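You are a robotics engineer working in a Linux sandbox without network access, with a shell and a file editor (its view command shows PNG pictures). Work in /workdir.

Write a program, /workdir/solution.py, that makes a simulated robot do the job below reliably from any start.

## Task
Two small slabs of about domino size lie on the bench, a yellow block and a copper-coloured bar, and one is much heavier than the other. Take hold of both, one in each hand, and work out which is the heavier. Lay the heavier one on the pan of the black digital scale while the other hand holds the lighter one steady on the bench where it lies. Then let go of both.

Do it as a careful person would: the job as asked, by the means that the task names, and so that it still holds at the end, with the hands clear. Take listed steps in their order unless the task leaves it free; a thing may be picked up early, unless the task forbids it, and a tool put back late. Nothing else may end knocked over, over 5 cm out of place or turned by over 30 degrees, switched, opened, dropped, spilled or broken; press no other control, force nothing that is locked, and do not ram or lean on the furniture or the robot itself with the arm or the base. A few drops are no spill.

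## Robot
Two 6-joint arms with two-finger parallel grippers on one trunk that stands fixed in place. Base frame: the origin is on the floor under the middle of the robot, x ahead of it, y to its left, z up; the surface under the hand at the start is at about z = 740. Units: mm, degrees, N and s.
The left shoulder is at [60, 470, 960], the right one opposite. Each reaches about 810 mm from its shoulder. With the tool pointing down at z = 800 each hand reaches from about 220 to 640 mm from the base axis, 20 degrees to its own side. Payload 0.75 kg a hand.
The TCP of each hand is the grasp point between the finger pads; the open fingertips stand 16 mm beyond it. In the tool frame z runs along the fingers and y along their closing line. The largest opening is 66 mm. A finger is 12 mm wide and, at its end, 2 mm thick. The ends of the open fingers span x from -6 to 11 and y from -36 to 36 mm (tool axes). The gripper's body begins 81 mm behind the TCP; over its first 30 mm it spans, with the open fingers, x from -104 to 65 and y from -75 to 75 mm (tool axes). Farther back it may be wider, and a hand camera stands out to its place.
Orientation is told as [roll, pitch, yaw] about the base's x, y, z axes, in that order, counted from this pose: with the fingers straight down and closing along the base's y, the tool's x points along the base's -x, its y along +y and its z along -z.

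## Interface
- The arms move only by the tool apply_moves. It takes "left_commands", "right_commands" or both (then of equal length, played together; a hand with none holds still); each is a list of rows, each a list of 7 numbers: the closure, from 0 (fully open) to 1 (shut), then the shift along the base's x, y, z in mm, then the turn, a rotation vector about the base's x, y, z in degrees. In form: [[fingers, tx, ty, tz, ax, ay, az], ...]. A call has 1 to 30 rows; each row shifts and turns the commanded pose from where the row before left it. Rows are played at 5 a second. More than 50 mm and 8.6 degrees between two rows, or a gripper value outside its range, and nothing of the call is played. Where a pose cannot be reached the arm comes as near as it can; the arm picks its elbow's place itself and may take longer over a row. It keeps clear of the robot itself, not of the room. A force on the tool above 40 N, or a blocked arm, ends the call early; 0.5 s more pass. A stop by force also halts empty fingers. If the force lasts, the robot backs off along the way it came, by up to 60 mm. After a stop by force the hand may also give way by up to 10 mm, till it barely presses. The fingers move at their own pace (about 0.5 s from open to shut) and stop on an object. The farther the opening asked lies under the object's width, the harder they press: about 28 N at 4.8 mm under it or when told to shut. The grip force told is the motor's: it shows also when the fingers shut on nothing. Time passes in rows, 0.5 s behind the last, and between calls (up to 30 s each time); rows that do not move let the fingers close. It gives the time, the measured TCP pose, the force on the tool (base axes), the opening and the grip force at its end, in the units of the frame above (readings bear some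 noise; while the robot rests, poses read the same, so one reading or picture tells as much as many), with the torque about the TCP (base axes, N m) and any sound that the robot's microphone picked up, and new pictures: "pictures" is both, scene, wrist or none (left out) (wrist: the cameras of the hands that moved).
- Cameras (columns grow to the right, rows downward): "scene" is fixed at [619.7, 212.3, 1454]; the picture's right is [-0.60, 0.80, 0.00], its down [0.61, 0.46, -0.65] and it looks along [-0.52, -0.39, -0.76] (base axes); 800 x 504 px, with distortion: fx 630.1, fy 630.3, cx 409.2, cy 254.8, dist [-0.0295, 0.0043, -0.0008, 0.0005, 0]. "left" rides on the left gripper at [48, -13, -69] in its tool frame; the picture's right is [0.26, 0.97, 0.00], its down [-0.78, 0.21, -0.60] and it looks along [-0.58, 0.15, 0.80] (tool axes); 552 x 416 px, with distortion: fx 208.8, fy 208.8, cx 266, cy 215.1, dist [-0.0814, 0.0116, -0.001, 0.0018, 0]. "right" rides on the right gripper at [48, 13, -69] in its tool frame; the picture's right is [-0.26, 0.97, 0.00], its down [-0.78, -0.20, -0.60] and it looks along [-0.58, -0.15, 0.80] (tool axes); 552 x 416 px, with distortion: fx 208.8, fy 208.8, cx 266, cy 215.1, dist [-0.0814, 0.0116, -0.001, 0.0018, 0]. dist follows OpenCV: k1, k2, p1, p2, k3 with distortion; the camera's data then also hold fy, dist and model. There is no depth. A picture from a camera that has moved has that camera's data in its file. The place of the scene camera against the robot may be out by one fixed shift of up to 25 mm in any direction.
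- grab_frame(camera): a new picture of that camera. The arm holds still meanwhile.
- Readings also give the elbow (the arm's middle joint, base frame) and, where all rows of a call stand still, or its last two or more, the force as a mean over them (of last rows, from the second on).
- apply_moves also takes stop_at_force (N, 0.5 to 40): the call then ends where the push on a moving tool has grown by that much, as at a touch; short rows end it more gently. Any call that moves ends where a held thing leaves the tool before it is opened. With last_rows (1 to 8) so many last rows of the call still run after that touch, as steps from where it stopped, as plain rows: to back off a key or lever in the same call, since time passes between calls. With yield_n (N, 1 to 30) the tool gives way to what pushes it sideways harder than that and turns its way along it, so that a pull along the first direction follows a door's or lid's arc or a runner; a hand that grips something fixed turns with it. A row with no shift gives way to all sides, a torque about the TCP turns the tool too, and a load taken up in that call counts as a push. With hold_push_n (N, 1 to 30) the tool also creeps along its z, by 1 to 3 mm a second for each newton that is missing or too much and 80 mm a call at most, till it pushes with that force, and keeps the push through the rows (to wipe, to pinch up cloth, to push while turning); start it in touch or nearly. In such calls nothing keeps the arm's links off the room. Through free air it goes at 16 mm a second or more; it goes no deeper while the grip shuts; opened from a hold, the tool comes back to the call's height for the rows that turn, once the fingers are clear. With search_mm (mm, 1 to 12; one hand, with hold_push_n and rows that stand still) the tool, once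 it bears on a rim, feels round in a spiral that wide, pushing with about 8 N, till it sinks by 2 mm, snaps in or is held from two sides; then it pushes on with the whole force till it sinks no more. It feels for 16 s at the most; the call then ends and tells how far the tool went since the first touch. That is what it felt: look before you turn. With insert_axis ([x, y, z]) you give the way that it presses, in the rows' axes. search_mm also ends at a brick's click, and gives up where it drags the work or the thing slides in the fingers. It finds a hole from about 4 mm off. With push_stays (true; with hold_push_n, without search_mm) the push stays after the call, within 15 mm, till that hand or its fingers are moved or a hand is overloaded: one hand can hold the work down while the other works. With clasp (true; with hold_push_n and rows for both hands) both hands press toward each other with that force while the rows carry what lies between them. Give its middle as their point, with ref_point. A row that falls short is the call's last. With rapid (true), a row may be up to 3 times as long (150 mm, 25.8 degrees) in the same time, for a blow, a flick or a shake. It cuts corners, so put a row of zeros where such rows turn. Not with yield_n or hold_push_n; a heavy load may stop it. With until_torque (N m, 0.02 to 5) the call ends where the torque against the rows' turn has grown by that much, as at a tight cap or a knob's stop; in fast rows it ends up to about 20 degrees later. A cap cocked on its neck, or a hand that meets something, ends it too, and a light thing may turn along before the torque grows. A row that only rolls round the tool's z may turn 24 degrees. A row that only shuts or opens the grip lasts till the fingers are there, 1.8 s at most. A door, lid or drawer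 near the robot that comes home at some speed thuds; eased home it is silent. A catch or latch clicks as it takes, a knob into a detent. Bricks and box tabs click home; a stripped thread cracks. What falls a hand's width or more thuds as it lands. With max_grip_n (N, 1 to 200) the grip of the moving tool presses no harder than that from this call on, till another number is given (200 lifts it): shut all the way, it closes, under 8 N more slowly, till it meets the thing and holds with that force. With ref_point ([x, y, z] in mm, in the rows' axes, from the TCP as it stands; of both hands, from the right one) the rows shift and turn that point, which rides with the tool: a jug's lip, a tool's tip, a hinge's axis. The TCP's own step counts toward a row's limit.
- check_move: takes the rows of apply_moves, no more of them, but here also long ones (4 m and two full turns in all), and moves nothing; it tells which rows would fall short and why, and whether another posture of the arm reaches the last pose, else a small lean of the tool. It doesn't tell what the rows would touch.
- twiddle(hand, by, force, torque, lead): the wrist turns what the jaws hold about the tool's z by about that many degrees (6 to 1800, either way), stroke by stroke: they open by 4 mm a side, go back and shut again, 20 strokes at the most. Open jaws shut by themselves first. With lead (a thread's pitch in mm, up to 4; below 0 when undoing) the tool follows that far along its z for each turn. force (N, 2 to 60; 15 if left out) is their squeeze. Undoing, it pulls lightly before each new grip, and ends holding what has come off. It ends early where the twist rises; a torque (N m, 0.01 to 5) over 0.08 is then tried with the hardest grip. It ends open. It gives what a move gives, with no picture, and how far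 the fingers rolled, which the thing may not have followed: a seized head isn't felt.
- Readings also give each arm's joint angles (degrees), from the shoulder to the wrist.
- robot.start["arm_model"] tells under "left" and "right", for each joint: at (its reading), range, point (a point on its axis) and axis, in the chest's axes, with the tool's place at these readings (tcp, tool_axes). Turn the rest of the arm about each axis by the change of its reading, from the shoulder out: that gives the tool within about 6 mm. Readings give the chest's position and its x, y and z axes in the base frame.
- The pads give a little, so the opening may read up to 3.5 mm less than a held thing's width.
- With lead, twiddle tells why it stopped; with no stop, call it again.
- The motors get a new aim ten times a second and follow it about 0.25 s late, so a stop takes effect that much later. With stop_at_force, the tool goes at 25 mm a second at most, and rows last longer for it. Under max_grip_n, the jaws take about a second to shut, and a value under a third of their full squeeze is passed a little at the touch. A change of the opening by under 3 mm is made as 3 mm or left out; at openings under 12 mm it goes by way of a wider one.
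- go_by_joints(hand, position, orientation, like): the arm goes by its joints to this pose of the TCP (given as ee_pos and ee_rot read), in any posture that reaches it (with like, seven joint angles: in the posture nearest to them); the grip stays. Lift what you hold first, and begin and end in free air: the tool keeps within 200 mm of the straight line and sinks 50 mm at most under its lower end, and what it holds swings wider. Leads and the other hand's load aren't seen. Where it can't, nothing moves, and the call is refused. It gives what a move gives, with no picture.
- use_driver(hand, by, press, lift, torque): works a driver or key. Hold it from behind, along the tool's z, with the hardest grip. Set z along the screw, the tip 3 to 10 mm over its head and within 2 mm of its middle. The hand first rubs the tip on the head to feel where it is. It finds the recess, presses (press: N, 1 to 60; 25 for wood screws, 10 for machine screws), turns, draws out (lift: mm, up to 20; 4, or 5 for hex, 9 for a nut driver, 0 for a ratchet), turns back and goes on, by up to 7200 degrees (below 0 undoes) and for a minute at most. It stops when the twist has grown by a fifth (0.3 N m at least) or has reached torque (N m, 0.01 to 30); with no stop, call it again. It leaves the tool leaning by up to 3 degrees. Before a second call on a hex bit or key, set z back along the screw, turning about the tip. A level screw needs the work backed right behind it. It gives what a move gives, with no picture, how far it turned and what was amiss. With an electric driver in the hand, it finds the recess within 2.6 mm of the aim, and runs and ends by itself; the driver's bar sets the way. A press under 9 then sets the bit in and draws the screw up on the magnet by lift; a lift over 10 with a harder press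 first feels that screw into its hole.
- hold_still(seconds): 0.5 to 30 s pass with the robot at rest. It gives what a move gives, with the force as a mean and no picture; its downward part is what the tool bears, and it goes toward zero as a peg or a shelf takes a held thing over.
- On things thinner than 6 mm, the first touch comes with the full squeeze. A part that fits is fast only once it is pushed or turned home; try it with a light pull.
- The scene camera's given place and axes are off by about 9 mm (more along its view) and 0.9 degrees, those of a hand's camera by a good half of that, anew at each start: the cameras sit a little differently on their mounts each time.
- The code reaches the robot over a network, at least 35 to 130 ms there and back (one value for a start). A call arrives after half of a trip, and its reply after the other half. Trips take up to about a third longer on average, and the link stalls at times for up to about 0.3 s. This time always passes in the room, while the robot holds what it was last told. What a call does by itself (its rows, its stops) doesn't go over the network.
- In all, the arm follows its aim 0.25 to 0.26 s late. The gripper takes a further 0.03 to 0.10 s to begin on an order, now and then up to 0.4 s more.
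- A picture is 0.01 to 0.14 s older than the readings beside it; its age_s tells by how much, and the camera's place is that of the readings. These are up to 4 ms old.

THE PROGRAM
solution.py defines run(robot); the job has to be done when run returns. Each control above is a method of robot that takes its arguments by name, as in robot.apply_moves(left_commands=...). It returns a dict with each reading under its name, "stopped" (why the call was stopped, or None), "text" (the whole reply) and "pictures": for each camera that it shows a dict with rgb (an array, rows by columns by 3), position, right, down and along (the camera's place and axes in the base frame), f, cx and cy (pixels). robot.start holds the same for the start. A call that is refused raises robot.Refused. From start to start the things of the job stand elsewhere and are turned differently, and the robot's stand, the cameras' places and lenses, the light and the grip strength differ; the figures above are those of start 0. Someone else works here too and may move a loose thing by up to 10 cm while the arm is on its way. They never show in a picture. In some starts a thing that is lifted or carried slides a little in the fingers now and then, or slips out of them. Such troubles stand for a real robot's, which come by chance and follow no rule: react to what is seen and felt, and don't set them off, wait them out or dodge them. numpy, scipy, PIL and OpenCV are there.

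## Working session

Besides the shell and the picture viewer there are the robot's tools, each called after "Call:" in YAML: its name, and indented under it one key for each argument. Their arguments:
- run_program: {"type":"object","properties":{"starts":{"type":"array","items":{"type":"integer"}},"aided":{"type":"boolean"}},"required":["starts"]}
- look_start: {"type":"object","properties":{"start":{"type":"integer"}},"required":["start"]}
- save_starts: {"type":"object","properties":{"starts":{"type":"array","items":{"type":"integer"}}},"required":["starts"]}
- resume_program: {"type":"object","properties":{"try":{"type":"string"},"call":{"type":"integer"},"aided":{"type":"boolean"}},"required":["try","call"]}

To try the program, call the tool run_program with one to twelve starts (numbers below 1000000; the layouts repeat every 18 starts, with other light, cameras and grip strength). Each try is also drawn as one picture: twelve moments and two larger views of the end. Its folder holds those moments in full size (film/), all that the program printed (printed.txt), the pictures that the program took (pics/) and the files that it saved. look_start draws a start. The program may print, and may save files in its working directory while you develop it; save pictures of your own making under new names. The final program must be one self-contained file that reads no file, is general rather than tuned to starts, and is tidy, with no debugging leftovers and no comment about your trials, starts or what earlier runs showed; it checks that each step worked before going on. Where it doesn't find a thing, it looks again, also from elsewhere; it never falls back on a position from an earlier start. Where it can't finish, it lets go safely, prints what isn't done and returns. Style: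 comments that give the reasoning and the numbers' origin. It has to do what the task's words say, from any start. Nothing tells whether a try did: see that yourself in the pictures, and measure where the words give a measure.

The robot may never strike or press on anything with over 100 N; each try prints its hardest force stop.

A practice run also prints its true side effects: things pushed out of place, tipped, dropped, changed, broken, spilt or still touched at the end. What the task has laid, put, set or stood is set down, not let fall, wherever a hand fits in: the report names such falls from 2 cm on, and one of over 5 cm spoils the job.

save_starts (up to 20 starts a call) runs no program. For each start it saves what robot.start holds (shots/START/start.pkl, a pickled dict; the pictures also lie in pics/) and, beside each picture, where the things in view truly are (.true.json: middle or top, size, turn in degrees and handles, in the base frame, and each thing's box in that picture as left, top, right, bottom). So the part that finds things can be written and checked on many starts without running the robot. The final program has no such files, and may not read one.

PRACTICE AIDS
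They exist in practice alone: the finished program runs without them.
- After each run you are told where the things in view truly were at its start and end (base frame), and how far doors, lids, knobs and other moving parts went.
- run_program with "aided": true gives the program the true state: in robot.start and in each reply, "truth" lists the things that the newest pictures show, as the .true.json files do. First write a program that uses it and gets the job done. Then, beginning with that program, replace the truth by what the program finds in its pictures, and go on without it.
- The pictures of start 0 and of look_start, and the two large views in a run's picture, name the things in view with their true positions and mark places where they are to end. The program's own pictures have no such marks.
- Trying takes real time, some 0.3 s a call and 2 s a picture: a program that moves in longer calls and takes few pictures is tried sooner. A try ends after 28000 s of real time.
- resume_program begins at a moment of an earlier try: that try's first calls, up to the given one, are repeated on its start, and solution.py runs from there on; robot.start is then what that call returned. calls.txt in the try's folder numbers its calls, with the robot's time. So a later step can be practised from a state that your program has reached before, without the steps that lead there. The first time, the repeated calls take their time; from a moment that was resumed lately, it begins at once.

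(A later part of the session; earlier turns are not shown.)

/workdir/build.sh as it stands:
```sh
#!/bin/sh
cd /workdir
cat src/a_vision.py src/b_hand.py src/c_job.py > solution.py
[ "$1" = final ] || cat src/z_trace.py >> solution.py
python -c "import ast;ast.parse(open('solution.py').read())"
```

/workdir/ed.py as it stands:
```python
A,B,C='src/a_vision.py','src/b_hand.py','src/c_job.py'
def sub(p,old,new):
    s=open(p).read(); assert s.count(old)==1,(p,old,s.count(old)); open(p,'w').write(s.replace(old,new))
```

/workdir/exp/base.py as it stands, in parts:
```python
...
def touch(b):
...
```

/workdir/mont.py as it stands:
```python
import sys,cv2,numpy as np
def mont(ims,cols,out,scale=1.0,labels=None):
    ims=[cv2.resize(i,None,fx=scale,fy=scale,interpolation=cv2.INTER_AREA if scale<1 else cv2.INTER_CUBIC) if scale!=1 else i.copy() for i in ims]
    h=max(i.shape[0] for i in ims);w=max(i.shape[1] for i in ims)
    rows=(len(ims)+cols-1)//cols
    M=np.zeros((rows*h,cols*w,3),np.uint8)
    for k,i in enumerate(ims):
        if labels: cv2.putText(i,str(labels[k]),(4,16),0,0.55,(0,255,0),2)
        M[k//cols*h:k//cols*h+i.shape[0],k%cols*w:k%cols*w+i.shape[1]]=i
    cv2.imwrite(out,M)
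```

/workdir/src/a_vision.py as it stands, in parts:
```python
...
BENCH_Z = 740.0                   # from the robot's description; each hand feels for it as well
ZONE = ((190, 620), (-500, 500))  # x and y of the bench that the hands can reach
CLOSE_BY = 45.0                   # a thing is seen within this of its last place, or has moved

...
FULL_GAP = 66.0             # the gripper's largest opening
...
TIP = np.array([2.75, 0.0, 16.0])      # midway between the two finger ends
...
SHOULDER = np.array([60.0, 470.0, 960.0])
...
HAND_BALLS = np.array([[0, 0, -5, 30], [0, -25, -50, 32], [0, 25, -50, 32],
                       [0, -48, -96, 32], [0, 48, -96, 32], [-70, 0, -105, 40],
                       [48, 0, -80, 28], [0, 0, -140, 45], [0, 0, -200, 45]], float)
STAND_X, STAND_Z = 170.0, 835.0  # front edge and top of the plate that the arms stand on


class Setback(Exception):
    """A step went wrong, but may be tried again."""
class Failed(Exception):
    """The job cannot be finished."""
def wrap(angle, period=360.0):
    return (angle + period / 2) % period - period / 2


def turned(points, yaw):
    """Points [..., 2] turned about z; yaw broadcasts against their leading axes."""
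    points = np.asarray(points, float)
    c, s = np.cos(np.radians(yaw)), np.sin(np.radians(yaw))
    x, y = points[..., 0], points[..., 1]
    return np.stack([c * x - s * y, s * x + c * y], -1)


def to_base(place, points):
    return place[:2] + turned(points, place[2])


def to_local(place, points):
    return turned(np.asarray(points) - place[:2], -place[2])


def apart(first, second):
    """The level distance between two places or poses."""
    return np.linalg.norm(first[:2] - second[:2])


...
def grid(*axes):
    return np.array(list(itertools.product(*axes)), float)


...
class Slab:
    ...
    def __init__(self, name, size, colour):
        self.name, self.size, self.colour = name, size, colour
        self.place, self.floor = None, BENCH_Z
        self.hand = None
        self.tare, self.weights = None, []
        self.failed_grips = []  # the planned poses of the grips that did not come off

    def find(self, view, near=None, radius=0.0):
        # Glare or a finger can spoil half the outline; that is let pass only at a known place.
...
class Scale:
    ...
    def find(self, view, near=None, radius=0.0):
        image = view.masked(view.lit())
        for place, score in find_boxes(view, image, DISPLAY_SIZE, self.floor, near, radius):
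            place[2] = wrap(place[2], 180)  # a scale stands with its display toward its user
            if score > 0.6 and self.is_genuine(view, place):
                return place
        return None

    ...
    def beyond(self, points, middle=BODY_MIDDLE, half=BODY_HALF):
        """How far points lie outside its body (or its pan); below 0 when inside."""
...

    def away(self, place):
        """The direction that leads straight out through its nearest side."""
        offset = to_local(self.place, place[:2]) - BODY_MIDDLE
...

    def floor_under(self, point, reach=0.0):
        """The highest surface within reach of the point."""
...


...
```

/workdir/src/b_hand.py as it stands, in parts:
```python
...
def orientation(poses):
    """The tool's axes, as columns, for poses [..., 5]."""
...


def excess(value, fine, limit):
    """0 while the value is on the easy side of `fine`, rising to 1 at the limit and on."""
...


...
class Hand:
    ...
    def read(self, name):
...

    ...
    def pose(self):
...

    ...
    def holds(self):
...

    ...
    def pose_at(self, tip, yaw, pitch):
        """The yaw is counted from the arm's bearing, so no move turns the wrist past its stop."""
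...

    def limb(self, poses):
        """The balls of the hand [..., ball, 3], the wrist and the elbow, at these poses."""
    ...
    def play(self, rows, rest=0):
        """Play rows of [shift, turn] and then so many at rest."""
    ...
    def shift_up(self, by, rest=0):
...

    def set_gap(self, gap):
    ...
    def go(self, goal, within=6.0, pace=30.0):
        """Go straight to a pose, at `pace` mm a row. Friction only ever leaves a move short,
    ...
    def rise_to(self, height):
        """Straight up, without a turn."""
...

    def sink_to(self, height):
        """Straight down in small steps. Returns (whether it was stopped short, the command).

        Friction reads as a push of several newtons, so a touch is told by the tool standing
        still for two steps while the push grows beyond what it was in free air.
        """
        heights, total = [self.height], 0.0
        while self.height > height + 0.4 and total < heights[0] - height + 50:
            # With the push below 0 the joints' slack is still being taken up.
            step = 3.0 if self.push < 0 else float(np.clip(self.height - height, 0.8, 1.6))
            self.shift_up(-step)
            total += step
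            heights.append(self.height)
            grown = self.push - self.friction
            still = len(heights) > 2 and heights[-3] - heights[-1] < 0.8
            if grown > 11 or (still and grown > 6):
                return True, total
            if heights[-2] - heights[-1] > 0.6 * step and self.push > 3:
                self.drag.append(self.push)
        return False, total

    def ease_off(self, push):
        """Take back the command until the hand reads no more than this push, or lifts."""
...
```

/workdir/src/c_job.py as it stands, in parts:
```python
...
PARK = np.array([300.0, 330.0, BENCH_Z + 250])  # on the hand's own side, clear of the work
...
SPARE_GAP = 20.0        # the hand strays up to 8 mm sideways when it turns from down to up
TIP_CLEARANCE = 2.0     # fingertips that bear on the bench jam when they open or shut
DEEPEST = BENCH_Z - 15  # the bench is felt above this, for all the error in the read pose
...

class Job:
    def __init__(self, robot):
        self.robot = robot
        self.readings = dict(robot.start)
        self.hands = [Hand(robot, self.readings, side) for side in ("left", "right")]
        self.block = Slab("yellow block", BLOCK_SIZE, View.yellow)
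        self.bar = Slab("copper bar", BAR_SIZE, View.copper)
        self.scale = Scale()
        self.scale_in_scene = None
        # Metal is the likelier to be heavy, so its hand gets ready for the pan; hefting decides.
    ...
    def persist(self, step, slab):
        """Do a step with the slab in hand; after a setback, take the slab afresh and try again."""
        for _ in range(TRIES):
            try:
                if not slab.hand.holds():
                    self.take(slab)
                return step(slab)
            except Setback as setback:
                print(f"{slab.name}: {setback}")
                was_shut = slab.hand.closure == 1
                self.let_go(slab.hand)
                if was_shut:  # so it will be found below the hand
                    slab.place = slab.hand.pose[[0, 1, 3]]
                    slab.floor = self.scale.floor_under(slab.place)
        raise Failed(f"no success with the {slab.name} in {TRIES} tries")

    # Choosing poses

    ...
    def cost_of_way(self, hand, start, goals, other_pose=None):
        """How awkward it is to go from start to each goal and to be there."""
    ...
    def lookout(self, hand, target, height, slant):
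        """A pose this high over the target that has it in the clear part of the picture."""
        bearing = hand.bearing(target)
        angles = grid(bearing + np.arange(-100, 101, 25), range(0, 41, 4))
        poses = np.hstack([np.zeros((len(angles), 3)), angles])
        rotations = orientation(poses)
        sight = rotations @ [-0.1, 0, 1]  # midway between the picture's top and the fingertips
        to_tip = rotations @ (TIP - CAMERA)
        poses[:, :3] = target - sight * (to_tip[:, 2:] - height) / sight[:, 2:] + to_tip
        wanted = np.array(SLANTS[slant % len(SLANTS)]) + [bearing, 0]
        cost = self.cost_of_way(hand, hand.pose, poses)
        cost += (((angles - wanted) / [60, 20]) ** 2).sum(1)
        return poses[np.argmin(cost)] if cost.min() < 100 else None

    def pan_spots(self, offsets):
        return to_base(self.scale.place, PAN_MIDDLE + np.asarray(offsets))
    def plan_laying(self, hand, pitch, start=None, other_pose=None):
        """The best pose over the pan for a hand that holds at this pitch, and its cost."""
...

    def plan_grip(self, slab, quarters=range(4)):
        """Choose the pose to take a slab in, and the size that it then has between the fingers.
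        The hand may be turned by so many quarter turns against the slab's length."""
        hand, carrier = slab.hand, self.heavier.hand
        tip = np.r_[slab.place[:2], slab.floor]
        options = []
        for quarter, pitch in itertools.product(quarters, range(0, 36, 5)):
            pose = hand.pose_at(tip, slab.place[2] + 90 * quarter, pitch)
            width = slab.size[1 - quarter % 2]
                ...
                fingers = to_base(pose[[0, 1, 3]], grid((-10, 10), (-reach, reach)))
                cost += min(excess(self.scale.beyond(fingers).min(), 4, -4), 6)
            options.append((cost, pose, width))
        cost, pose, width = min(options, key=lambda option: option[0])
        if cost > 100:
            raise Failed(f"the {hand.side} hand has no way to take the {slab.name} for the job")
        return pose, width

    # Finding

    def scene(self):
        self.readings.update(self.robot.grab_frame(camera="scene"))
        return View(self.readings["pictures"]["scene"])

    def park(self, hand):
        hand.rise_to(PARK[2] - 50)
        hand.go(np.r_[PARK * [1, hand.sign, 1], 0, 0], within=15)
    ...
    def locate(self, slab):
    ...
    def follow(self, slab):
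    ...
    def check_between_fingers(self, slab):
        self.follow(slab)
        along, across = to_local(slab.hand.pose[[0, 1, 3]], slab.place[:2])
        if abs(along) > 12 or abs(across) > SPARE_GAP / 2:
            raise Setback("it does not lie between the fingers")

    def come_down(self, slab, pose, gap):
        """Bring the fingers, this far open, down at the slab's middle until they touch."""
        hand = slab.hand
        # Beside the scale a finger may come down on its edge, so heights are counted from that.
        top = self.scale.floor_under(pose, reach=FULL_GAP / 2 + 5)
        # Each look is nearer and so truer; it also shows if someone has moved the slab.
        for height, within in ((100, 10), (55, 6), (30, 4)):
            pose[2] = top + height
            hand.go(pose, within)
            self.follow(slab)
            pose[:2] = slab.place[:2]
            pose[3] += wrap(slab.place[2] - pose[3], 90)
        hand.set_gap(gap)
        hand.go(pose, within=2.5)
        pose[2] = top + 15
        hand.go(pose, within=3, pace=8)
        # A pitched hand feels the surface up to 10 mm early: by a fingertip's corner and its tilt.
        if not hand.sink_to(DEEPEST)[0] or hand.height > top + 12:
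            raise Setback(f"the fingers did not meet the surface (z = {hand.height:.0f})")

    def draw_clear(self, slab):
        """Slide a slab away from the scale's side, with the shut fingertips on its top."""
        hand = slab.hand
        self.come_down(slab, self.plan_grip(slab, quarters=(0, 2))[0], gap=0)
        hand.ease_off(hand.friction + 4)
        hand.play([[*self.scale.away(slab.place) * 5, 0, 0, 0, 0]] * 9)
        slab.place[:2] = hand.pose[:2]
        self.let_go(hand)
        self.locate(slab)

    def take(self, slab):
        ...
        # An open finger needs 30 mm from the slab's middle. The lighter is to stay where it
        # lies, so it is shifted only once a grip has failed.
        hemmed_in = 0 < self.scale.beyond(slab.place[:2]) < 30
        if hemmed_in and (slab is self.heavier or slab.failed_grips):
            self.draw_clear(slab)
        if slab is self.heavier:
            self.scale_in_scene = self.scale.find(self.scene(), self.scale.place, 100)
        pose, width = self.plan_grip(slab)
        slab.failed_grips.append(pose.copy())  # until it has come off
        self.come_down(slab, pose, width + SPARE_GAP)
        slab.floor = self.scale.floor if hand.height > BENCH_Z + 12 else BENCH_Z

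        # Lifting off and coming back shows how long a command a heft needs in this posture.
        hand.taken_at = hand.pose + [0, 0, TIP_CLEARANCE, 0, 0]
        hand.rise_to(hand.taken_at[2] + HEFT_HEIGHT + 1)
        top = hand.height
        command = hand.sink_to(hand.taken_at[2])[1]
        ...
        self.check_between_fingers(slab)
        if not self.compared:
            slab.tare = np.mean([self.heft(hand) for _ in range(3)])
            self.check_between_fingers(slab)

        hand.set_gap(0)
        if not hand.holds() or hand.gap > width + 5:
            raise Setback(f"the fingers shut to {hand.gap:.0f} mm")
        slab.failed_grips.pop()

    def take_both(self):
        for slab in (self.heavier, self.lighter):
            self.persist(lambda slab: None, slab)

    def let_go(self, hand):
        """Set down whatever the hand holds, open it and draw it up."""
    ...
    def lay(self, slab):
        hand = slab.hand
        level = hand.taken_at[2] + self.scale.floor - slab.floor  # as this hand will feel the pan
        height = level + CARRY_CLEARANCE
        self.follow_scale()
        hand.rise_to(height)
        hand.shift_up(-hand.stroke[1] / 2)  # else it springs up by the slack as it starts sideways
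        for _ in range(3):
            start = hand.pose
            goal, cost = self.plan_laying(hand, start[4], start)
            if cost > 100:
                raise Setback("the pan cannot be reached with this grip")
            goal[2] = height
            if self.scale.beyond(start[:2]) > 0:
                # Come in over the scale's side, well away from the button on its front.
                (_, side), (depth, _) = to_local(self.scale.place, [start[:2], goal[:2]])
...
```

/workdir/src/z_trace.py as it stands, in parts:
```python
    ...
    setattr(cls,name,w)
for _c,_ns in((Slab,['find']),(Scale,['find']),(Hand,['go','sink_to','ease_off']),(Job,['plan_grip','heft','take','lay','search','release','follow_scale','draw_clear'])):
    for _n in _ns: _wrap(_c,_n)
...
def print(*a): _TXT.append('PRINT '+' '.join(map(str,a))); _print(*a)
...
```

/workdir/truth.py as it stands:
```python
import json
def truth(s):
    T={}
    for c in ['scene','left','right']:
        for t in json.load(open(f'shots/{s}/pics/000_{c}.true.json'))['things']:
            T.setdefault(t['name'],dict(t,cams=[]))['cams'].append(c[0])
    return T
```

```bash
cd /workdir && cat > t_reach.py <<'EOF'
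import pickle,re,collections
o=pickle.load(open('runs/016_start306/reach.pkl','rb'))
for f in('a_vision','b_hand','c_job'): exec(open(f'src/{f}.py').read())
class H(Hand):
    def __init__(s): s.shoulder=SHOULDER*[1,-1,1]
h=H()
def model(y,z,yaw,p):
    xs=np.arange(360,110,-1.);P=np.array([[x,y,z,yaw,p] for x in xs],float)
    b=h.limb(P)[0];st=(np.maximum(b[...,0]-STAND_X,b[...,2]-STAND_Z)-HAND_BALLS[:,3]).min(-1)
    return xs[st>0].min()
T=collections.OrderedDict()
for g,y,z,yaw,p,t in o:
    m=re.findall(r'row (\d): ([^;]*); short by ([\d.]+) mm and ([\d.]+)',t)
    T.setdefault((g,y,z,yaw),{})[p]=('ok' if not m else ('%.0f'%(120+float(m[0][2])) if m[0][0]=='3' else 'r'+m[0][0]))+'(%.0f)'%model(y,z,yaw,p)
for k,v in T.items(): print(k,' | '.join('%3d %-10s'%(p,v[p]) for p in v))
EOF
python t_reach.py
```

```text
(0, -330, 742, 180)   0 211(283)   |  20 186(196)   |  30 184(192)   |  40 r1(189)   
(0, -330, 742, 150)   0 218(274)   |  20 197(198)   |  30 188(193)   |  40 182(191)  
(0, -330, 742, 120)   0 218(247)   |  20 225(226)   |  30 226(217)   |  40 222(209)  
(0, -330, 742, 90)   0 209(251)   |  20 r2(251)    |  30 r2(251)    |  40 r2(251)   
(0, -330, 742, 0)   0 236(244)   | -15 189(217)   | -30 178(190)  
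(0, -330, 742, 45)   0 227(234)   | -15 210(214)   | -30 208(195)  
(0, -330, 770, 180)   0 203(205)   |  20 186(196)   |  30 185(192)   |  40 r1(189)   
(0, -330, 770, 150)   0 212(217)   |  20 196(198)   |  30 187(193)   |  40 186(191)  
(0, -330, 770, 120)   0 215(226)   |  20 202(214)   |  30 203(209)   |  40 203(209)  
(0, -330, 770, 90)   0 206(228)   |  20 207(228)   |  30 226(228)   |  40 239(251)  
(0, -330, 770, 0)   0 203(200)   | -15 186(192)   | -30 187(188)  
(0, -330, 770, 45)   0 212(218)   | -15 200(206)   | -30 189(195)  
(0, -330, 800, 180)   0 194(205)   |  20 187(196)   |  30 186(192)   |  40 r1(189)   
(0, -330, 800, 150)   0 197(217)   |  20 188(198)   |  30 184(193)   |  40 184(191)  
(0, -330, 800, 120)   0 199(226)   |  20 193(214)   |  30 197(209)   |  40 200(204)  
(0, -330, 800, 90)   0 191(228)   |  20 194(228)   |  30 208(228)   |  40 229(228)  
(0, -330, 800, 0)   0 193(200)   | -15 187(192)   | -30 186(188)  
(0, -330, 800, 45)   0 197(218)   | -15 191(206)   | -30 186(195)  
(0, -200, 742, 180)   0 211(283)   |  20 186(196)   |  30 184(192)   |  40 r1(189)   
(0, -200, 742, 150)   0 218(274)   |  20 197(198)   |  30 188(193)   |  40 182(191)  
(0, -200, 742, 120)   0 218(247)   |  20 225(226)   |  30 226(217)   |  40 222(209)  
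(0, -200, 742, 90)   0 209(251)   |  20 r2(251)    |  30 r2(251)    |  40 r2(251)   
(0, -200, 742, 0)   0 235(244)   | -15 189(217)   | -30 178(190)  
(0, -200, 742, 45)   0 227(234)   | -15 210(214)   | -30 208(195)  
(44, -330, 742, 180)   0 210(283)   |  20 186(196)   |  30 182(192)   |  40 179(189)  
(44, -330, 742, 150)   0 229(274)   |  20 207(198)   |  30 198(193)   |  40 193(191)  
(44, -330, 742, 120)   0 236(247)   |  20 223(226)   |  30 226(217)   |  40 222(209)  
(44, -330, 742, 90)   0 229(251)   |  20 r2(251)    |  30 r2(251)    |  40 r2(251)   
(44, -330, 742, 0)   0 233(244)   | -15 188(217)   | -30 177(190)  
(44, -330, 742, 45)   0 231(234)   | -15 218(214)   | -30 208(195)  
(44, -330, 770, 180)   0 202(205)   |  20 185(196)   |  30 185(192)   |  40 183(189)  
(44, -330, 770, 150)   0 222(217)   |  20 206(198)   |  30 199(193)   |  40 197(191)  
(44, -330, 770, 120)   0 233(226)   |  20 222(214)   |  30 217(209)   |  40 212(209)  
(44, -330, 770, 90)   0 225(228)   |  20 228(228)   |  30 228(228)   |  40 239(251)  
(44, -330, 770, 0)   0 202(200)   | -15 186(192)   | -30 185(188)  
(44, -330, 770, 45)   0 227(218)   | -15 215(206)   | -30 204(195)  
(44, -330, 800, 180)   0 194(205)   |  20 186(196)   |  30 186(192)   |  40 184(189)  
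(44, -330, 800, 150)   0 206(217)   |  20 198(198)   |  30 195(193)   |  40 195(191)  
(44, -330, 800, 120)   0 218(226)   |  20 212(214)   |  30 209(209)   |  40 208(204)  
(44, -330, 800, 90)   0 212(228)   |  20 215(228)   |  30 217(228)   |  40 228(228)  
(44, -330, 800, 0)   0 192(200)   | -15 186(192)   | -30 185(188)  
(44, -330, 800, 45)   0 212(218)   | -15 206(206)   | -30 201(195)  
(44, -200, 742, 180)   0 210(283)   |  20 186(196)   |  30 182(192)   |  40 179(189)  
(44, -200, 742, 150)   0 229(274)   |  20 207(198)   |  30 198(193)   |  40 193(191)  
(44, -200, 742, 120)   0 236(247)   |  20 223(226)   |  30 226(217)   |  40 222(209)  
(44, -200, 742, 90)   0 229(251)   |  20 r2(251)    |  30 r2(251)    |  40 r2(251)   
(44, -200, 742, 0)   0 234(244)   | -15 187(217)   | -30 177(190)  
(44, -200, 742, 45)   0 231(234)   | -15 218(214)   | -30 208(195)  
```

```bash
cd /workdir && nproc && cat > t_moved.py <<'EOF'
import pickle,sys,time,multiprocessing as mp
for f in('a_vision','b_hand','c_job'): exec(open(f'src/{f}.py').read())
from truth import truth
np.set_printoptions(precision=0,suppress=True,linewidth=200)
class Rb: pass
def setp(j,h,pose,gap=66):
    R=orientation(pose);j.readings[h.side+'_ee_pos']=pose[:3]-R@TIP;j.readings[h.side+'_ee_rot']=Rotation.from_matrix(R*[-1,1,-1]).as_euler('xyz',degrees=True);j.readings[h.side+'_finger_gap']=gap;h.closure=int(gap<66)
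def one(s):
    r=Rb();r.start=pickle.load(open(f'shots/{s}/start.pkl','rb'));T=truth(s);out=[]
    for which in('bar','block'):
      for rad in (60,80,97):
        for ang in range(0,360,20):
            j=Job(r);L,R=j.hands
            for h in j.hands: setp(j,h,np.r_[PARK*[1,h.sign,1],0,0])
            for sl,n,h in((j.block,'beeswax block',L),(j.bar,'copper ingot',R)): sl.place=np.r_[T[n]['centre'][:2],T[n]['yaw']];sl.hand=h
            j.scale.place=np.r_[T['kitchen scale pan']['top'][:2],0]-[104,0,0]
            sl=getattr(j,which); sl.place[:2]+=turned([rad,0],ang)
            cs=to_base(sl.place,grid((-.5,.5),(-.5,.5))*sl.size[:2])
            if j.scale.beyond(cs).min()<2 or sl.place[0]<165: continue
            res='ok';c=0
            try:
                g=j.plan_grip(j.bar)
                if g is None: raise Failed('bar')
                p,w=g;setp(j,R,p,13)
                g=j.plan_grip(j.block)
                if g is None: raise Failed('block')
                q,w2=g;setp(j,L,q,24)
                g,c=j.plan_laying(R,p[4],p+[0,0,33,0,0])
                if c>100: res='lay'
                elif w>20 or w2>30: res='ends'
            except Failed as e: res='fail '+('bar' if 'bar' in str(e) else 'block')
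            out.append((s,which,sl.place.copy(),res,c,j.scale.beyond(sl.place[:2])))
    return out
if __name__=='__main__':
    with mp.Pool() as P: o=sum(P.map(one,range(18)),[])
    pickle.dump(o,open('moved.pkl','wb'))
    import collections
    print(collections.Counter((x[1],x[3]) for x in o))
    for x in o:
        if x[3] not in('ok','ends'): print(x[0],x[1],x[2],x[3],'%.0f'%x[5])
EOF
time OMP_NUM_THREADS=1 OPENBLAS_NUM_THREADS=1 python t_moved.py
```

```text
2
Counter({('block', 'ok'): 809, ('bar', 'ok'): 763, ('bar', 'ends'): 79, ('block', 'ends'): 52, ('bar', 'fail bar'): 27, ('block', 'fail block'): 14})
0 bar [ 219. -360.   16.] fail bar 169
0 bar [ 229. -378.   16.] fail bar 187
0 bar [ 214. -390.   16.] fail bar 199
0 bar [ 184. -306.   16.] fail bar 115
0 bar [ 178. -339.   16.] fail bar 148
0 bar [ 184. -372.   16.] fail bar 181
0 bar [ 201. -401.   16.] fail bar 210
0 bar [ 226. -423.   16.] fail bar 232
1 bar [ 190. -213.    3.] fail bar 163
1 bar [ 186. -234.    3.] fail bar 184
1 bar [ 190. -255.    3.] fail bar 205
1 bar [ 185. -183.    3.] fail bar 133
1 bar [ 171. -207.    3.] fail bar 157
1 bar [ 166. -234.    3.] fail bar 184
1 bar [ 171. -261.    3.] fail bar 211
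1 bar [ 185. -285.    3.] fail bar 235
1 bar [ 172. -172.    3.] fail bar 122
1 bar [ 172. -296.    3.] fail bar 246
1 block [187. 259.  45.] fail block 139
1 block [183. 238.  45.] fail block 118
1 block [187. 217.  45.] fail block 97
1 block [182. 289.  45.] fail block 169
1 block [168. 265.  45.] fail block 145
1 block [168. 211.  45.] fail block 112
1 block [182. 187.  45.] fail block 98
1 block [195. 322.  45.] fail block 202
1 block [169. 300.  45.] fail block 180
1 block [169. 176.  45.] fail block 111
1 block [194. 154.  45.] fail block 86
7 bar [ 199. -321.   30.] fail bar 114
7 bar [ 204. -348.   30.] fail bar 141
7 bar [ 188. -288.   30.] fail bar 92
7 bar [ 182. -321.   30.] fail bar 114
7 bar [ 188. -354.   30.] fail bar 147
7 bar [ 205. -383.   30.] fail bar 176
12 bar [ 187. -212. -104.] fail bar 93
12 bar [ 181. -245. -104.] fail bar 99
12 bar [ 187. -278. -104.] fail bar 96
16 block [192. 162.  41.] fail block 138
16 block [186. 129.  41.] fail block 144
16 block [192.  96.  41.] fail block 138
real	4m57.198s
user	8m18.785s
sys	1m23.278s
```

```bash
cd /workdir && ls runs/014_start311/pics | grep right.png | tr '\n' ' '; cat src/z_drop.py src/z_misc.py; awk '/grab_frame/' runs/014_start311/calls.txt | tr '\n' ';' | sed 's/ s grab_frame//g'; python - <<'EOF'
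import glob,cv2
from mont import mont
fs=sorted(glob.glob('/workdir/runs/014_start311/pics/*_right.png'))
fs=fs[-14:-2]
mont([cv2.imread(f)[60:300,140:420] for f in fs],4,'/workdir/view/m311.png',1.1,[f[-13:-10] for f in fs])
EOF
```

```text
000_right.png 009_right.png 012_right.png 014_right.png 020_right.png 023_right.png 025_right.png 027_right.png 039_right.png 041_right.png 047_right.png 050_right.png 053_right.png 055_right.png 088_right.png 119_right.png 249_right.png 251_right.png 256_right.png 259_right.png 262_right.png 265_right.png 267_right.png 295_right.png 335_right.png 339_right.png 342_right.png 

# ---- development test: let the bar fall once near the scale's edge (not part of the final program)
_carry=Job.carry; _state={}
def _drop_carry(self,hand,goal):
    if _state.get('done') or self.scale.beyond(goal[:2])>0: return _carry(self,hand,goal)
    _state['done']=True
    rng=np.random.default_rng(int(abs(self.robot.start['left_contact_force'][0]*1000+self.robot.start['pictures']['scene']['position'][0]*10)))
    want=rng.uniform(2,20)
    start=hand.pose
    way=between(start,goal,60)
    k=int(np.argmin(np.abs(self.scale.beyond(way[:,:2])-want)))
    hand.go(way[k],within=3,pace=10)
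    print('TESTDROP at %.0f mm beyond, yaw to scale %.0f'%(self.scale.beyond(hand.pose[:2]),wrap(hand.pose[3]-self.scale.place[2],180)))
    hand.set_gap(hand.gap+6); hand.set_gap(0)
    raise Setback('test drop')
Job.carry=_drop_carry


# ---- development test of the rare branches (not part of the final program)
_weigh=Job.weigh; _lay=Job.lay; _carry=Job.carry; _state={}
def _mode(self): return 'swap' if self.block.size and self.robot.start['pictures']['scene']['position'][2]*10//1%2 else 'lost'
def _w(self,slab):
    _weigh(self,slab)
    if _mode(self)=='swap' and slab is self.block: slab.weights[-1]+=1.2
def _l(self,slab):
    if _mode(self)=='lost' and not _state.get('shifted'):
        _state['shifted']=True; print('TEST false scale place')
        self.scale.place=self.scale.place-[self.scale.place[0]-125,120,0]; self.scale_in_scene=None
    return _lay(self,slab)
def _c(self,hand,goal):
    _carry(self,hand,goal)
    if _mode(self)=='lost' and self.scale.place[0]>200 and not _state.get('opened'):
        _state['opened']=True; print('TEST lighter let go'); self.release(self.lighter.hand)
Job.weigh=_w; Job.lay=_l; Job.carry=_c
5 5.3;8 8.2;9 8.8;11 11.6;13 13.2;18 17.5;19 17.7;21 19.6;23 20.7;25 21.6;35 30.2;37 31.6;42 35.9;43 36.1;45 40.9;47 42.0;49 42.9;78 64.7;104 93.2;107 97.0;109 99.3;112 101.1;114 102.0;149 128.5;171 154.0;209 195.4;221 210.1;223 211.5;228 215.8;229 216.0;231 218.5;232 218.7;234 222.1;237 223.9;239 224.8;265 244.5;267 246.0;278 256.7;304 277.1;308 280.9;311 283.0;320 292.7;
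```

View /workdir/view/m311.png

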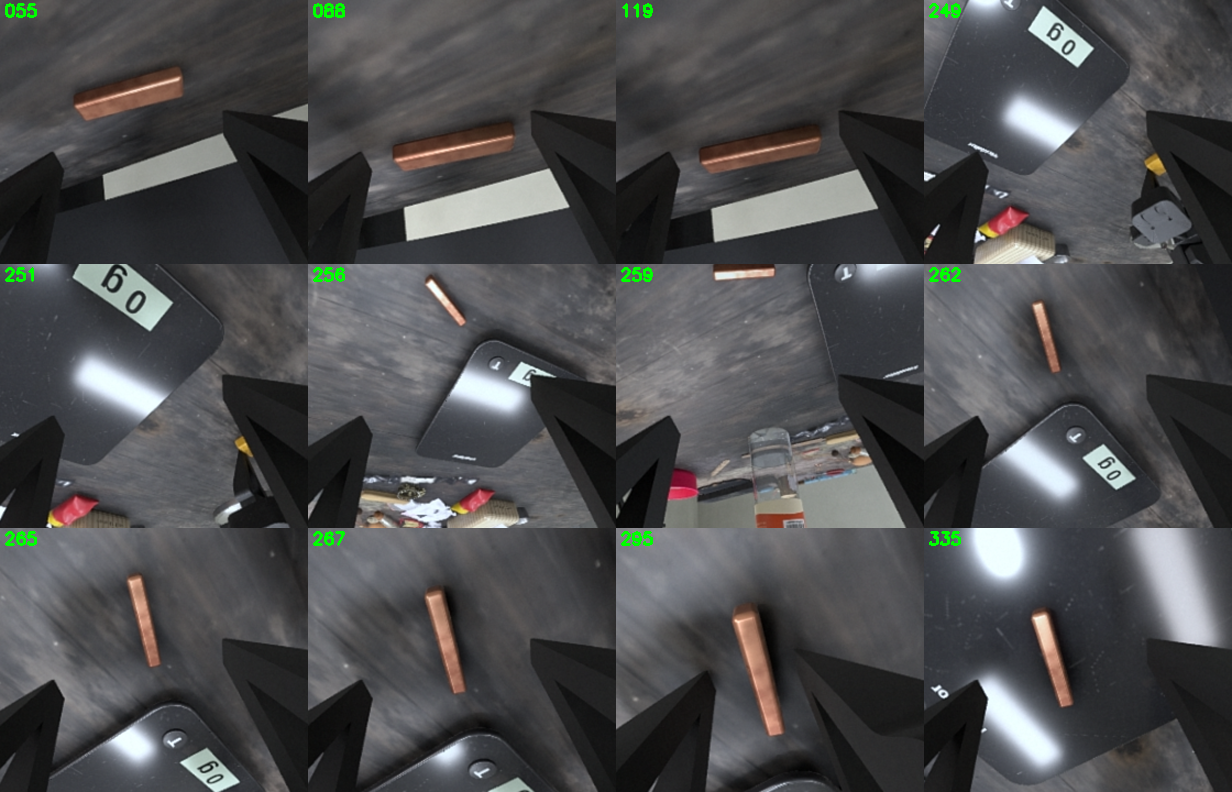

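```bash
cd /workdir && cp -r src src_bak_014 && python - <<'EOF'
from ed import *
sub(A,'''ZONE = ((190, 620), (-500, 500))  # x and y of the bench that the hands can reach
''','''ZONE = ((160, 620), (-500, 500))  # x and y of the bench that the hands can reach
''')
sub(A,'''STAND_X, STAND_Z = 170.0, 835.0  # front edge and top of the plate that the arms stand on
''','''STAND_X, STAND_Z = 170.0, 835.0  # front edge and top of the plate that the arms stand on
NEAREST_X = STAND_X + 27         # the arm keeps fingers that lean in some 20 mm off that plate
''')
sub(A,'''        self.failed_grips = []  # the planned poses of the grips that did not come off

''','''        self.failed_grips = []  # the planned poses of the grips that did not come off where it lies
        self.nudges = 0

    def aim(self):
        """The place for the fingertips: its middle or, close by the stand, toward its outer end."""
        outward = turned([1.0, 0.0], wrap(self.place[2], 180))
        needed = (NEAREST_X - self.place[0]) / max(outward[0], 0.01)
        # 7 mm short of the end, the whole width of a fingertip still bears on it.
        return self.place + np.r_[outward * np.clip(needed, 0, self.size[0] / 2 - 7), 0]

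''')
sub(B,'''    def sink_to(self, height):''','''    def float_at(self, height):
        """Rise, and take back half the slack, by which a sideways move would make it spring up."""
        self.rise_to(height)
        self.shift_up(-self.stroke[1] / 2)

    def slide(self, direction, distance):
        """Slowly along the bench."""
        self.play([[*direction * 5, 0, 0, 0, 0]] * round(distance / 5))

    def sink_to(self, height):''')
sub(C,'''        hand.rise_to(height)
        hand.shift_up(-hand.stroke[1] / 2)  # else it springs up by the slack as it starts sideways
''','''        hand.float_at(height)
''')
s=open(C).read()
a=s.index('    def plan_grip'); b=s.index('    # Finding')
s=s[:a]+'''    def ways_down(self, slab, turns):
        """[(cost, pose, turn), ...] of coming down on a slab, turned so against its length."""
        hand, ways = slab.hand, []
        # Beyond these pitches the hand's body comes within 40 mm of the bench.
        for turn, pitch in itertools.product(turns, range(-25, 36, 5)):
            pose = hand.pose_at([*slab.aim()[:2], slab.floor], slab.place[2] + turn, pitch)
            cost = self.cost_of_way(hand, pose + [0, 0, 100, 0, 0], pose)
            cost += abs(pose[3] - hand.pose[3]) / 900
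            # Upright is safest. Leaning back puts the bracket low, and is only for want of room.
            cost += (pitch / 35) ** 2 + 2 * (pitch < 0)
            if cost < 100:
                ways.append((cost, pose, turn))
        return ways

    def plan_grip(self, slab):
        """The best pose to take a slab in and its size between the fingers then; or None."""
        hand, carrier = slab.hand, self.heavier.hand
        options = []
        for cost, pose, turn in self.ways_down(slab, (0, 90, 180, 270)):
            by_its_ends = turn % 180 > 0
            width = slab.size[0 if by_its_ends else 1]
            cost += 1.5 * by_its_ends
            for failed in slab.failed_grips:  # try another way than before
                cost += abs(wrap(pose[3] - failed[3], 180)) < 30
                cost += np.linalg.norm((pose - failed)[3:]) < 12
            # The pitch cannot change once the slab is held, so it has to suit the pan as well.
            if hand is carrier:
                cost += self.plan_laying(hand, pose[4])[1]
            elif carrier.holds():
                cost += self.plan_laying(carrier, carrier.pose[4], other_pose=pose)[1]
            if slab.floor == BENCH_Z:
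                # At the height of the scale's edge a finger is 10 mm thick and 20 wide.
                reach = min(width + SPARE_GAP, FULL_GAP) / 2 + 10
                fingers = to_base(pose[[0, 1, 3]], grid((-10, 10), (-reach, reach)))
                cost += min(excess(self.scale.beyond(fingers).min(), 4, -4), 6)
            if cost < 100:
                options.append((cost, pose, width))
        return cheapest(options)[1:] if options else None

'''+s[b:]
open(C,'w').write(s)
sub(C,'''class Job:
''','''def cheapest(options):
    return min(options, key=lambda option: option[0])


class Job:
''')
sub(C,'''        slab.floor = self.scale.floor_under(slab.place)

    def measure_scale''','''        slab.floor = self.scale.floor_under(slab.place)
        slab.failed_grips = [pose for pose in slab.failed_grips if apart(pose, slab.aim()) < 25]

    def measure_scale''')
sub(C,'''to_local(slab.hand.pose[[0, 1, 3]], slab.place[:2])''','''to_local(slab.hand.pose[[0, 1, 3]], slab.aim()[:2])''')
sub(C,'''down at the slab's middle until they touch."""''','''down on the slab until they touch."""''')
sub(C,'''            hand.go(pose, within)
            self.follow(slab)
            pose[:2] = slab.place[:2]
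            pose[3] += wrap(slab.place[2] - pose[3], 90)
''','''            hand.go(pose, within)
            last_yaw = slab.place[2]
            self.follow(slab)
            pose[:2] = slab.aim()[:2]
            pose[3] += wrap(slab.place[2] - last_yaw, 180)
''')
s=open(C).read()
a=s.index('    def draw_clear'); b=s.index('        slab.failed_grips.append(pose.copy())')
s=s[:a]+'''    def draw_clear(self, slab, direction):
        """Slide a slab a little way, with the shut fingertips on its top."""
        hand, ways = slab.hand, self.ways_down(slab, range(0, 360, 15))
        if not ways:
            raise Failed(f"the {slab.name} lies out of the {hand.side} hand's reach")
        self.come_down(slab, cheapest(ways)[1], gap=0)
        hand.ease_off(hand.friction + 4)
        hand.slide(direction, 40)  # less than the 5 cm that would count as out of place
        slab.place[:2] = hand.pose[:2]
        self.let_go(hand)
        self.locate(slab)

    def make_room(self, slab):
        """Draw a slab away from the scale or the stand where they are in the fingers' way.
        The lighter is to stay where it lies, so it is shifted only when nothing else helps."""
        if 0 < self.scale.beyond(slab.place[:2]) < 30:  # what an open finger needs
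            if slab is self.heavier or slab.failed_grips:
                self.draw_clear(slab, self.scale.away(slab.place))
        elif slab.place[0] < STAND_X + 75:  # the hand's half width
            if slab.failed_grips or self.plan_grip(slab) is None:
                self.draw_clear(slab, np.array([1.0, 0.0]))

    def lay_flat(self, slab):
        """Ease a slab from its narrow side on to its face, by a finger against its upper edge."""
        hand = slab.hand
        slab.nudges += 1
        hand.set_gap(hand.gap + SPARE_GAP)
        hand.float_at(hand.taken_at[2] - TIP_CLEARANCE + 0.75 * slab.size[1])
        across = turned([0.0, 1.0], hand.pose[3])
        # Toward the pan's middle it meets neither the bench's edge nor the pan's.
        across *= 1 if across @ (self.pan_spots([0, 0]) - hand.pose[:2]) > 0 else -1
        hand.slide(across, SPARE_GAP / 2 + slab.size[1])

    def take(self, slab):
        hand = slab.hand
        if slab is self.heavier:
            self.measure_scale(hand)
        self.locate(slab)
        self.make_room(slab)
        if slab is self.heavier:
            self.scale_in_scene = self.scale.find(self.scene(), self.scale.place, 100)
        grip = self.plan_grip(slab)
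        if grip is None:
            raise Setback(f"the {hand.side} hand has no way to take it for the job")
        pose, width = grip
'''+s[b:]
open(C,'w').write(s)
sub(C,'''        slab.failed_grips.pop()
''','''        slab.failed_grips.pop()
        if hand.gap < slab.size[2] + 1.5 and slab.nudges < 2:
            self.lay_flat(slab)
            raise Setback("it stood on its narrow side")
''')
EOF
sed -i "s/'follow_scale','draw_clear'/'follow_scale','draw_clear','lay_flat'/" src/z_trace.py
./build.sh && awk 'length>100' src/a_vision.py src/b_hand.py src/c_job.py
cat > t_moved2.py <<'EOF'
from t_moved import *
o=pickle.load(open('moved.pkl','rb'))
for s,which,place,res,c,b in o:
    if not res.startswith('fail'): continue
    r=Rb();r.start=pickle.load(open(f'shots/{s}/start.pkl','rb'));T=truth(s)
    j=Job(r);L,R=j.hands
    for h in j.hands: setp(j,h,np.r_[PARK*[1,h.sign,1],0,0])
    for sl,n,h in((j.block,'beeswax block',L),(j.bar,'copper ingot',R)): sl.place=np.r_[T[n]['centre'][:2],T[n]['yaw']];sl.hand=h
    j.scale.place=np.r_[T['kitchen scale pan']['top'][:2],0]-[104,0,0]
    sl=getattr(j,which); sl.place=place
    g=j.plan_grip(sl); w=j.ways_down(sl,range(0,360,15))
    lo=j.lookout(sl.hand,np.r_[place[:2],740],160,0)
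    print(s,which,place,'grip',g,'| draw',w and ('%.1f'%cheapest(w)[0],cheapest(w)[1]),'look',lo)
EOF
python t_moved2.py | sed 's/array//g'
```

```text
0 bar [ 219. -360.   16.] grip (([ 219., -360.,  740.,   16.,  -25.]), 14.0) | draw ('2.5', ([ 219., -360.,  740.,  136.,   35.])) look [ 199. -373.  900.   35.   16.]
0 bar [ 229. -378.   16.] grip (([ 229., -378.,  740.,   16.,  -25.]), 14.0) | draw ('1.7', ([ 229., -378.,  740.,  136.,   35.])) look [ 208. -389.  900.   29.   16.]
0 bar [ 214. -390.   16.] grip (([ 214., -390.,  740.,   16.,  -25.]), 14.0) | draw ('3.3', ([ 214., -390.,  740.,  136.,   35.])) look [ 192. -402.  900.   27.   16.]
0 bar [ 184. -306.   16.] grip (([ 197., -302.,  740.,  196.,   30.]), 14.0) | draw ('4.0', ([ 197., -302.,  740.,  151.,   30.])) look [ 169. -325.  900.   53.   16.]
0 bar [ 178. -339.   16.] grip (([ 195., -334.,  740.,  196.,   35.]), 14.0) | draw ('4.5', ([ 195., -334.,  740.,  151.,   30.])) look [ 162. -357.  900.   48.   16.]
0 bar [ 184. -372.   16.] grip None | draw ('4.3', ([ 197., -368.,  740.,  151.,   30.])) look [ 165. -387.  900.   38.   16.]
0 bar [ 201. -401.   16.] grip (([ 201., -401.,  740.,   16.,  -25.]), 14.0) | draw ('4.0', ([ 201., -401.,  740.,  151.,   25.])) look [ 179. -412.  900.   26.   16.]
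0 bar [ 226. -423.   16.] grip (([ 226., -423.,  740.,   16.,  -25.]), 14.0) | draw ('2.1', ([ 226., -423.,  740.,  136.,   35.])) look [ 203. -430.  900.   16.   16.]
1 bar [ 190. -213.    3.] grip (([ 197., -213.,  740.,  183.,   30.]), 14.0) | draw ('3.9', ([ 197., -213.,  740.,  168.,   30.])) look [ 179. -235.  900.   63.   16.]
1 bar [ 186. -234.    3.] grip (([ 197., -233.,  740.,  183.,   30.]), 14.0) | draw ('3.9', ([ 197., -233.,  740.,  168.,   30.])) look [ 175. -255.  900.   62.   16.]
1 bar [ 190. -255.    3.] grip (([ 197., -254.,  740.,  183.,   30.]), 14.0) | draw ('3.9', ([ 197., -254.,  740.,  153.,   30.])) look [ 177. -275.  900.   59.   16.]
1 bar [ 185. -183.    3.] grip (([ 197., -182.,  740.,  183.,   30.]), 14.0) | draw ('3.8', ([ 197., -182.,  740.,  168.,   30.])) look [ 175. -205.  900.   67.   16.]
1 bar [ 171. -207.    3.] grip None | draw [] look [ 161. -229.  900.   67.   16.]
1 bar [ 166. -234.    3.] grip None | draw [] look [ 156. -256.  900.   66.   16.]
1 bar [ 171. -261.    3.] grip None | draw [] look [ 159. -283.  900.   62.   16.]
1 bar [ 185. -285.    3.] grip (([ 197., -285.,  740.,  183.,   30.]), 14.0) | draw ('4.0', ([ 197., -285.,  740.,  153.,   30.])) look [ 171. -306.  900.   56.   16.]
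1 bar [ 172. -172.    3.] grip None | draw [] look [ 163. -194.  900.   69.   16.]
1 bar [ 172. -296.    3.] grip None | draw [] look [ 159. -317.  900.   57.   16.]
1 block [187. 259.  45.] grip (([ 195.,  267.,  740., -135.,   35.]), 24.0) | draw ('4.3', ([ 195.,  267.,  740., -165.,   35.])) look [174. 279. 900. -59.  16.]
1 block [183. 238.  45.] grip None | draw ('4.9', ([ 192.,  247.,  740., -165.,   35.])) look [172. 260. 900. -62.  16.]
1 block [187. 217.  45.] grip (([ 195.,  226.,  740., -135.,   35.]), 24.0) | draw ('4.2', ([ 195.,  226.,  740., -165.,   35.])) look [176. 239. 900. -63.  16.]
1 block [182. 289.  45.] grip None | draw ('5.4', ([ 191.,  298.,  740., -165.,   35.])) look [168. 310. 900. -56.  16.]
1 block [168. 265.  45.] grip None | draw [] look [156. 287. 900. -62.  16.]
1 block [168. 211.  45.] grip None | draw [] look [158. 233. 900. -67.  16.]
1 block [182. 187.  45.] grip None | draw ('5.1', ([ 191.,  195.,  740., -165.,   35.])) look [172. 209. 900. -67.  16.]
1 block [195. 322.  45.] grip (([ 197.,  325.,  740., -135.,   35.]), 24.0) | draw ('4.1', ([ 197.,  325.,  740., -150.,   30.])) look [178. 340. 900. -48.  16.]
1 block [169. 300.  45.] grip None | draw [] look [156. 321. 900. -57.  16.]
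1 block [169. 176.  45.] grip None | draw [] look [160. 198. 900. -70.  16.]
1 block [194. 154.  45.] grip (([ 197.,  156.,  740., -135.,   35.]), 24.0) | draw ('3.8', ([ 197.,  156.,  740., -165.,   30.])) look [185. 176. 900. -67.  16.]
7 bar [ 199. -321.   30.] grip (([ 199., -321.,  740.,   30.,  -25.]), 14.0) | draw ('3.7', ([ 199., -321.,  740.,  150.,   30.])) look [ 182. -339.  900.   47.   16.]
7 bar [ 204. -348.   30.] grip (([ 204., -348.,  740.,   30.,  -25.]), 14.0) | draw ('3.6', ([ 204., -348.,  740.,  150.,   25.])) look [ 185. -364.  900.   40.   16.]
7 bar [ 188. -288.   30.] grip (([ 197., -283.,  740.,  210.,   30.]), 14.0) | draw ('4.0', ([ 197., -283.,  740.,  150.,   30.])) look [ 174. -308.  900.   55.   16.]
7 bar [ 182. -321.   30.] grip None | draw ('4.1', ([ 197., -312.,  740.,  150.,   30.])) look [ 167. -340.  900.   51.   16.]
7 bar [ 188. -354.   30.] grip None | draw ('4.2', ([ 197., -349.,  740.,  150.,   30.])) look [ 170. -371.  900.   42.   16.]
7 bar [ 205. -383.   30.] grip (([ 205., -383.,  740.,   30.,  -25.]), 14.0) | draw ('3.7', ([ 205., -383.,  740.,  135.,   30.])) look [ 184. -396.  900.   31.   16.]
12 bar [ 187. -212. -104.] grip (([ 191., -194.,  740.,  166.,   35.]), 50.0) | draw ('5.0', ([ 191., -194.,  740.,  166.,   35.])) look [ 176. -234.  900.   64.   16.]
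12 bar [ 181. -245. -104.] grip None | draw [] look [ 169. -266.  900.   62.   16.]
12 bar [ 187. -278. -104.] grip (([ 191., -261.,  740.,  166.,   35.]), 50.0) | draw ('5.1', ([ 191., -261.,  740.,  166.,   35.])) look [ 173. -298.  900.   57.   16.]
16 block [192. 162.  41.] grip (([ 197.,  167.,  740., -139.,   35.]), 24.0) | draw ('3.8', ([ 197.,  167.,  740., -169.,   30.])) look [182. 185. 900. -67.  16.]
16 block [186. 129.  41.] grip (([ 195.,  137.,  740., -139.,   35.]), 24.0) | draw ('4.1', ([ 195.,  137.,  740., -169.,   35.])) look [178. 152. 900. -70.  16.]
16 block [192.  96.  41.] grip (([ 197.,  100.,  740., -139.,   35.]), 24.0) | draw ('3.8', ([ 197.,  100.,  740., -169.,   30.])) look [184. 119. 900. -71.  16.]
```

```bash
cd /workdir && python - <<'EOF'
from ed import *
sub(C,'''            by_its_ends = turn % 180 > 0
''','''            by_its_ends = turn % 180 > 0
            if by_its_ends and apart(pose, slab.place) > 3:
                continue
''')
sub(C,'''        cost += (((angles - wanted) / [60, 20]) ** 2).sum(1)
''','''        cost += (((angles - wanted) / [60, 20]) ** 2).sum(1)
        # From over the stand, the camera would not see the bench just in front of it.
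        cost += excess(poses[:, 0] - to_tip[:, 0], STAND_X + 10, STAND_X - 10)
''')
EOF
cat > src/z_stand.py <<'EOF'


# ---- development test: first push a slab up to the stand (not part of the final program)
_find=Job.find_things
def _find_push(self):
    _find(self)
    rng=np.random.default_rng(int(abs(self.robot.start['left_contact_force'][0]*1000+self.robot.start['pictures']['scene']['position'][0]*10)))
    slab=self.block if self.block.place[0]<305 and rng.random()<0.7 else self.bar
    hand=slab.hand; old=slab.place.copy()
    for _ in range(3):
        try:
            self.locate(slab)
            pose=hand.pose_at([*slab.place[:2],740],-hand.sign*155,30)
            self.come_down(slab,pose,0)
            break
        except Setback: self.let_go(hand)
    hand.ease_off(hand.friction+5)
    goal=np.array([rng.uniform(178,205),hand.pose[1]+hand.sign*rng.uniform(-20,50)])
    for _ in range(3):
        d=goal-hand.pose[:2]; n=np.linalg.norm(d)
        if n>5: hand.slide(d/n,min(n,140))
    if rng.random()<0.7:
        hand.rise_to(hand.height+15); hand.play([[5,0,0,0,0,0]]*9); hand.sink_to(DEEPEST); hand.ease_off(0.5); hand.rise_to(hand.height+1.6)
        hand.slide(np.array([-1.,0]),45)
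        hand.slide(np.array([1.,0]),20)
    self.let_go(hand)
    slab.place=hand.pose[[0,1,3]]; self.locate(slab); print('TEST pushed',slab.name,old.round(),'->',slab.place.round())
    self.park(hand); slab.place=old
Job.find_things=_find_push
EOF
./build.sh && cat src/z_stand.py >> solution.py && awk 'length>100' src/a_vision.py src/b_hand.py src/c_job.py; python - <<'EOF'
from truth import truth
for s in range(18):
    T=truth(s); print(s,[ (k,round(T[k]['centre'][0])) for k in ('water bottle','long plastic wrapper','red and yellow snack bag') if k in T][:1],end='; ')
EOF
```

```text
0 [('water bottle', 588)]; 1 [('water bottle', 588)]; 2 [('water bottle', 688)]; 3 [('water bottle', 638)]; 4 [('water bottle', 738)]; 5 [('water bottle', 590)]; 6 [('long plastic wrapper', 655)]; 7 [('water bottle', 588)]; 8 [('water bottle', 638)]; 9 [('water bottle', 688)]; 10 [('water bottle', 588)]; 11 [('water bottle', 638)]; 12 [('water bottle', 588)]; 13 []; 14 [('water bottle', 588)]; 15 [('water bottle', 738)]; 16 [('water bottle', 638)]; 17 []; 
```

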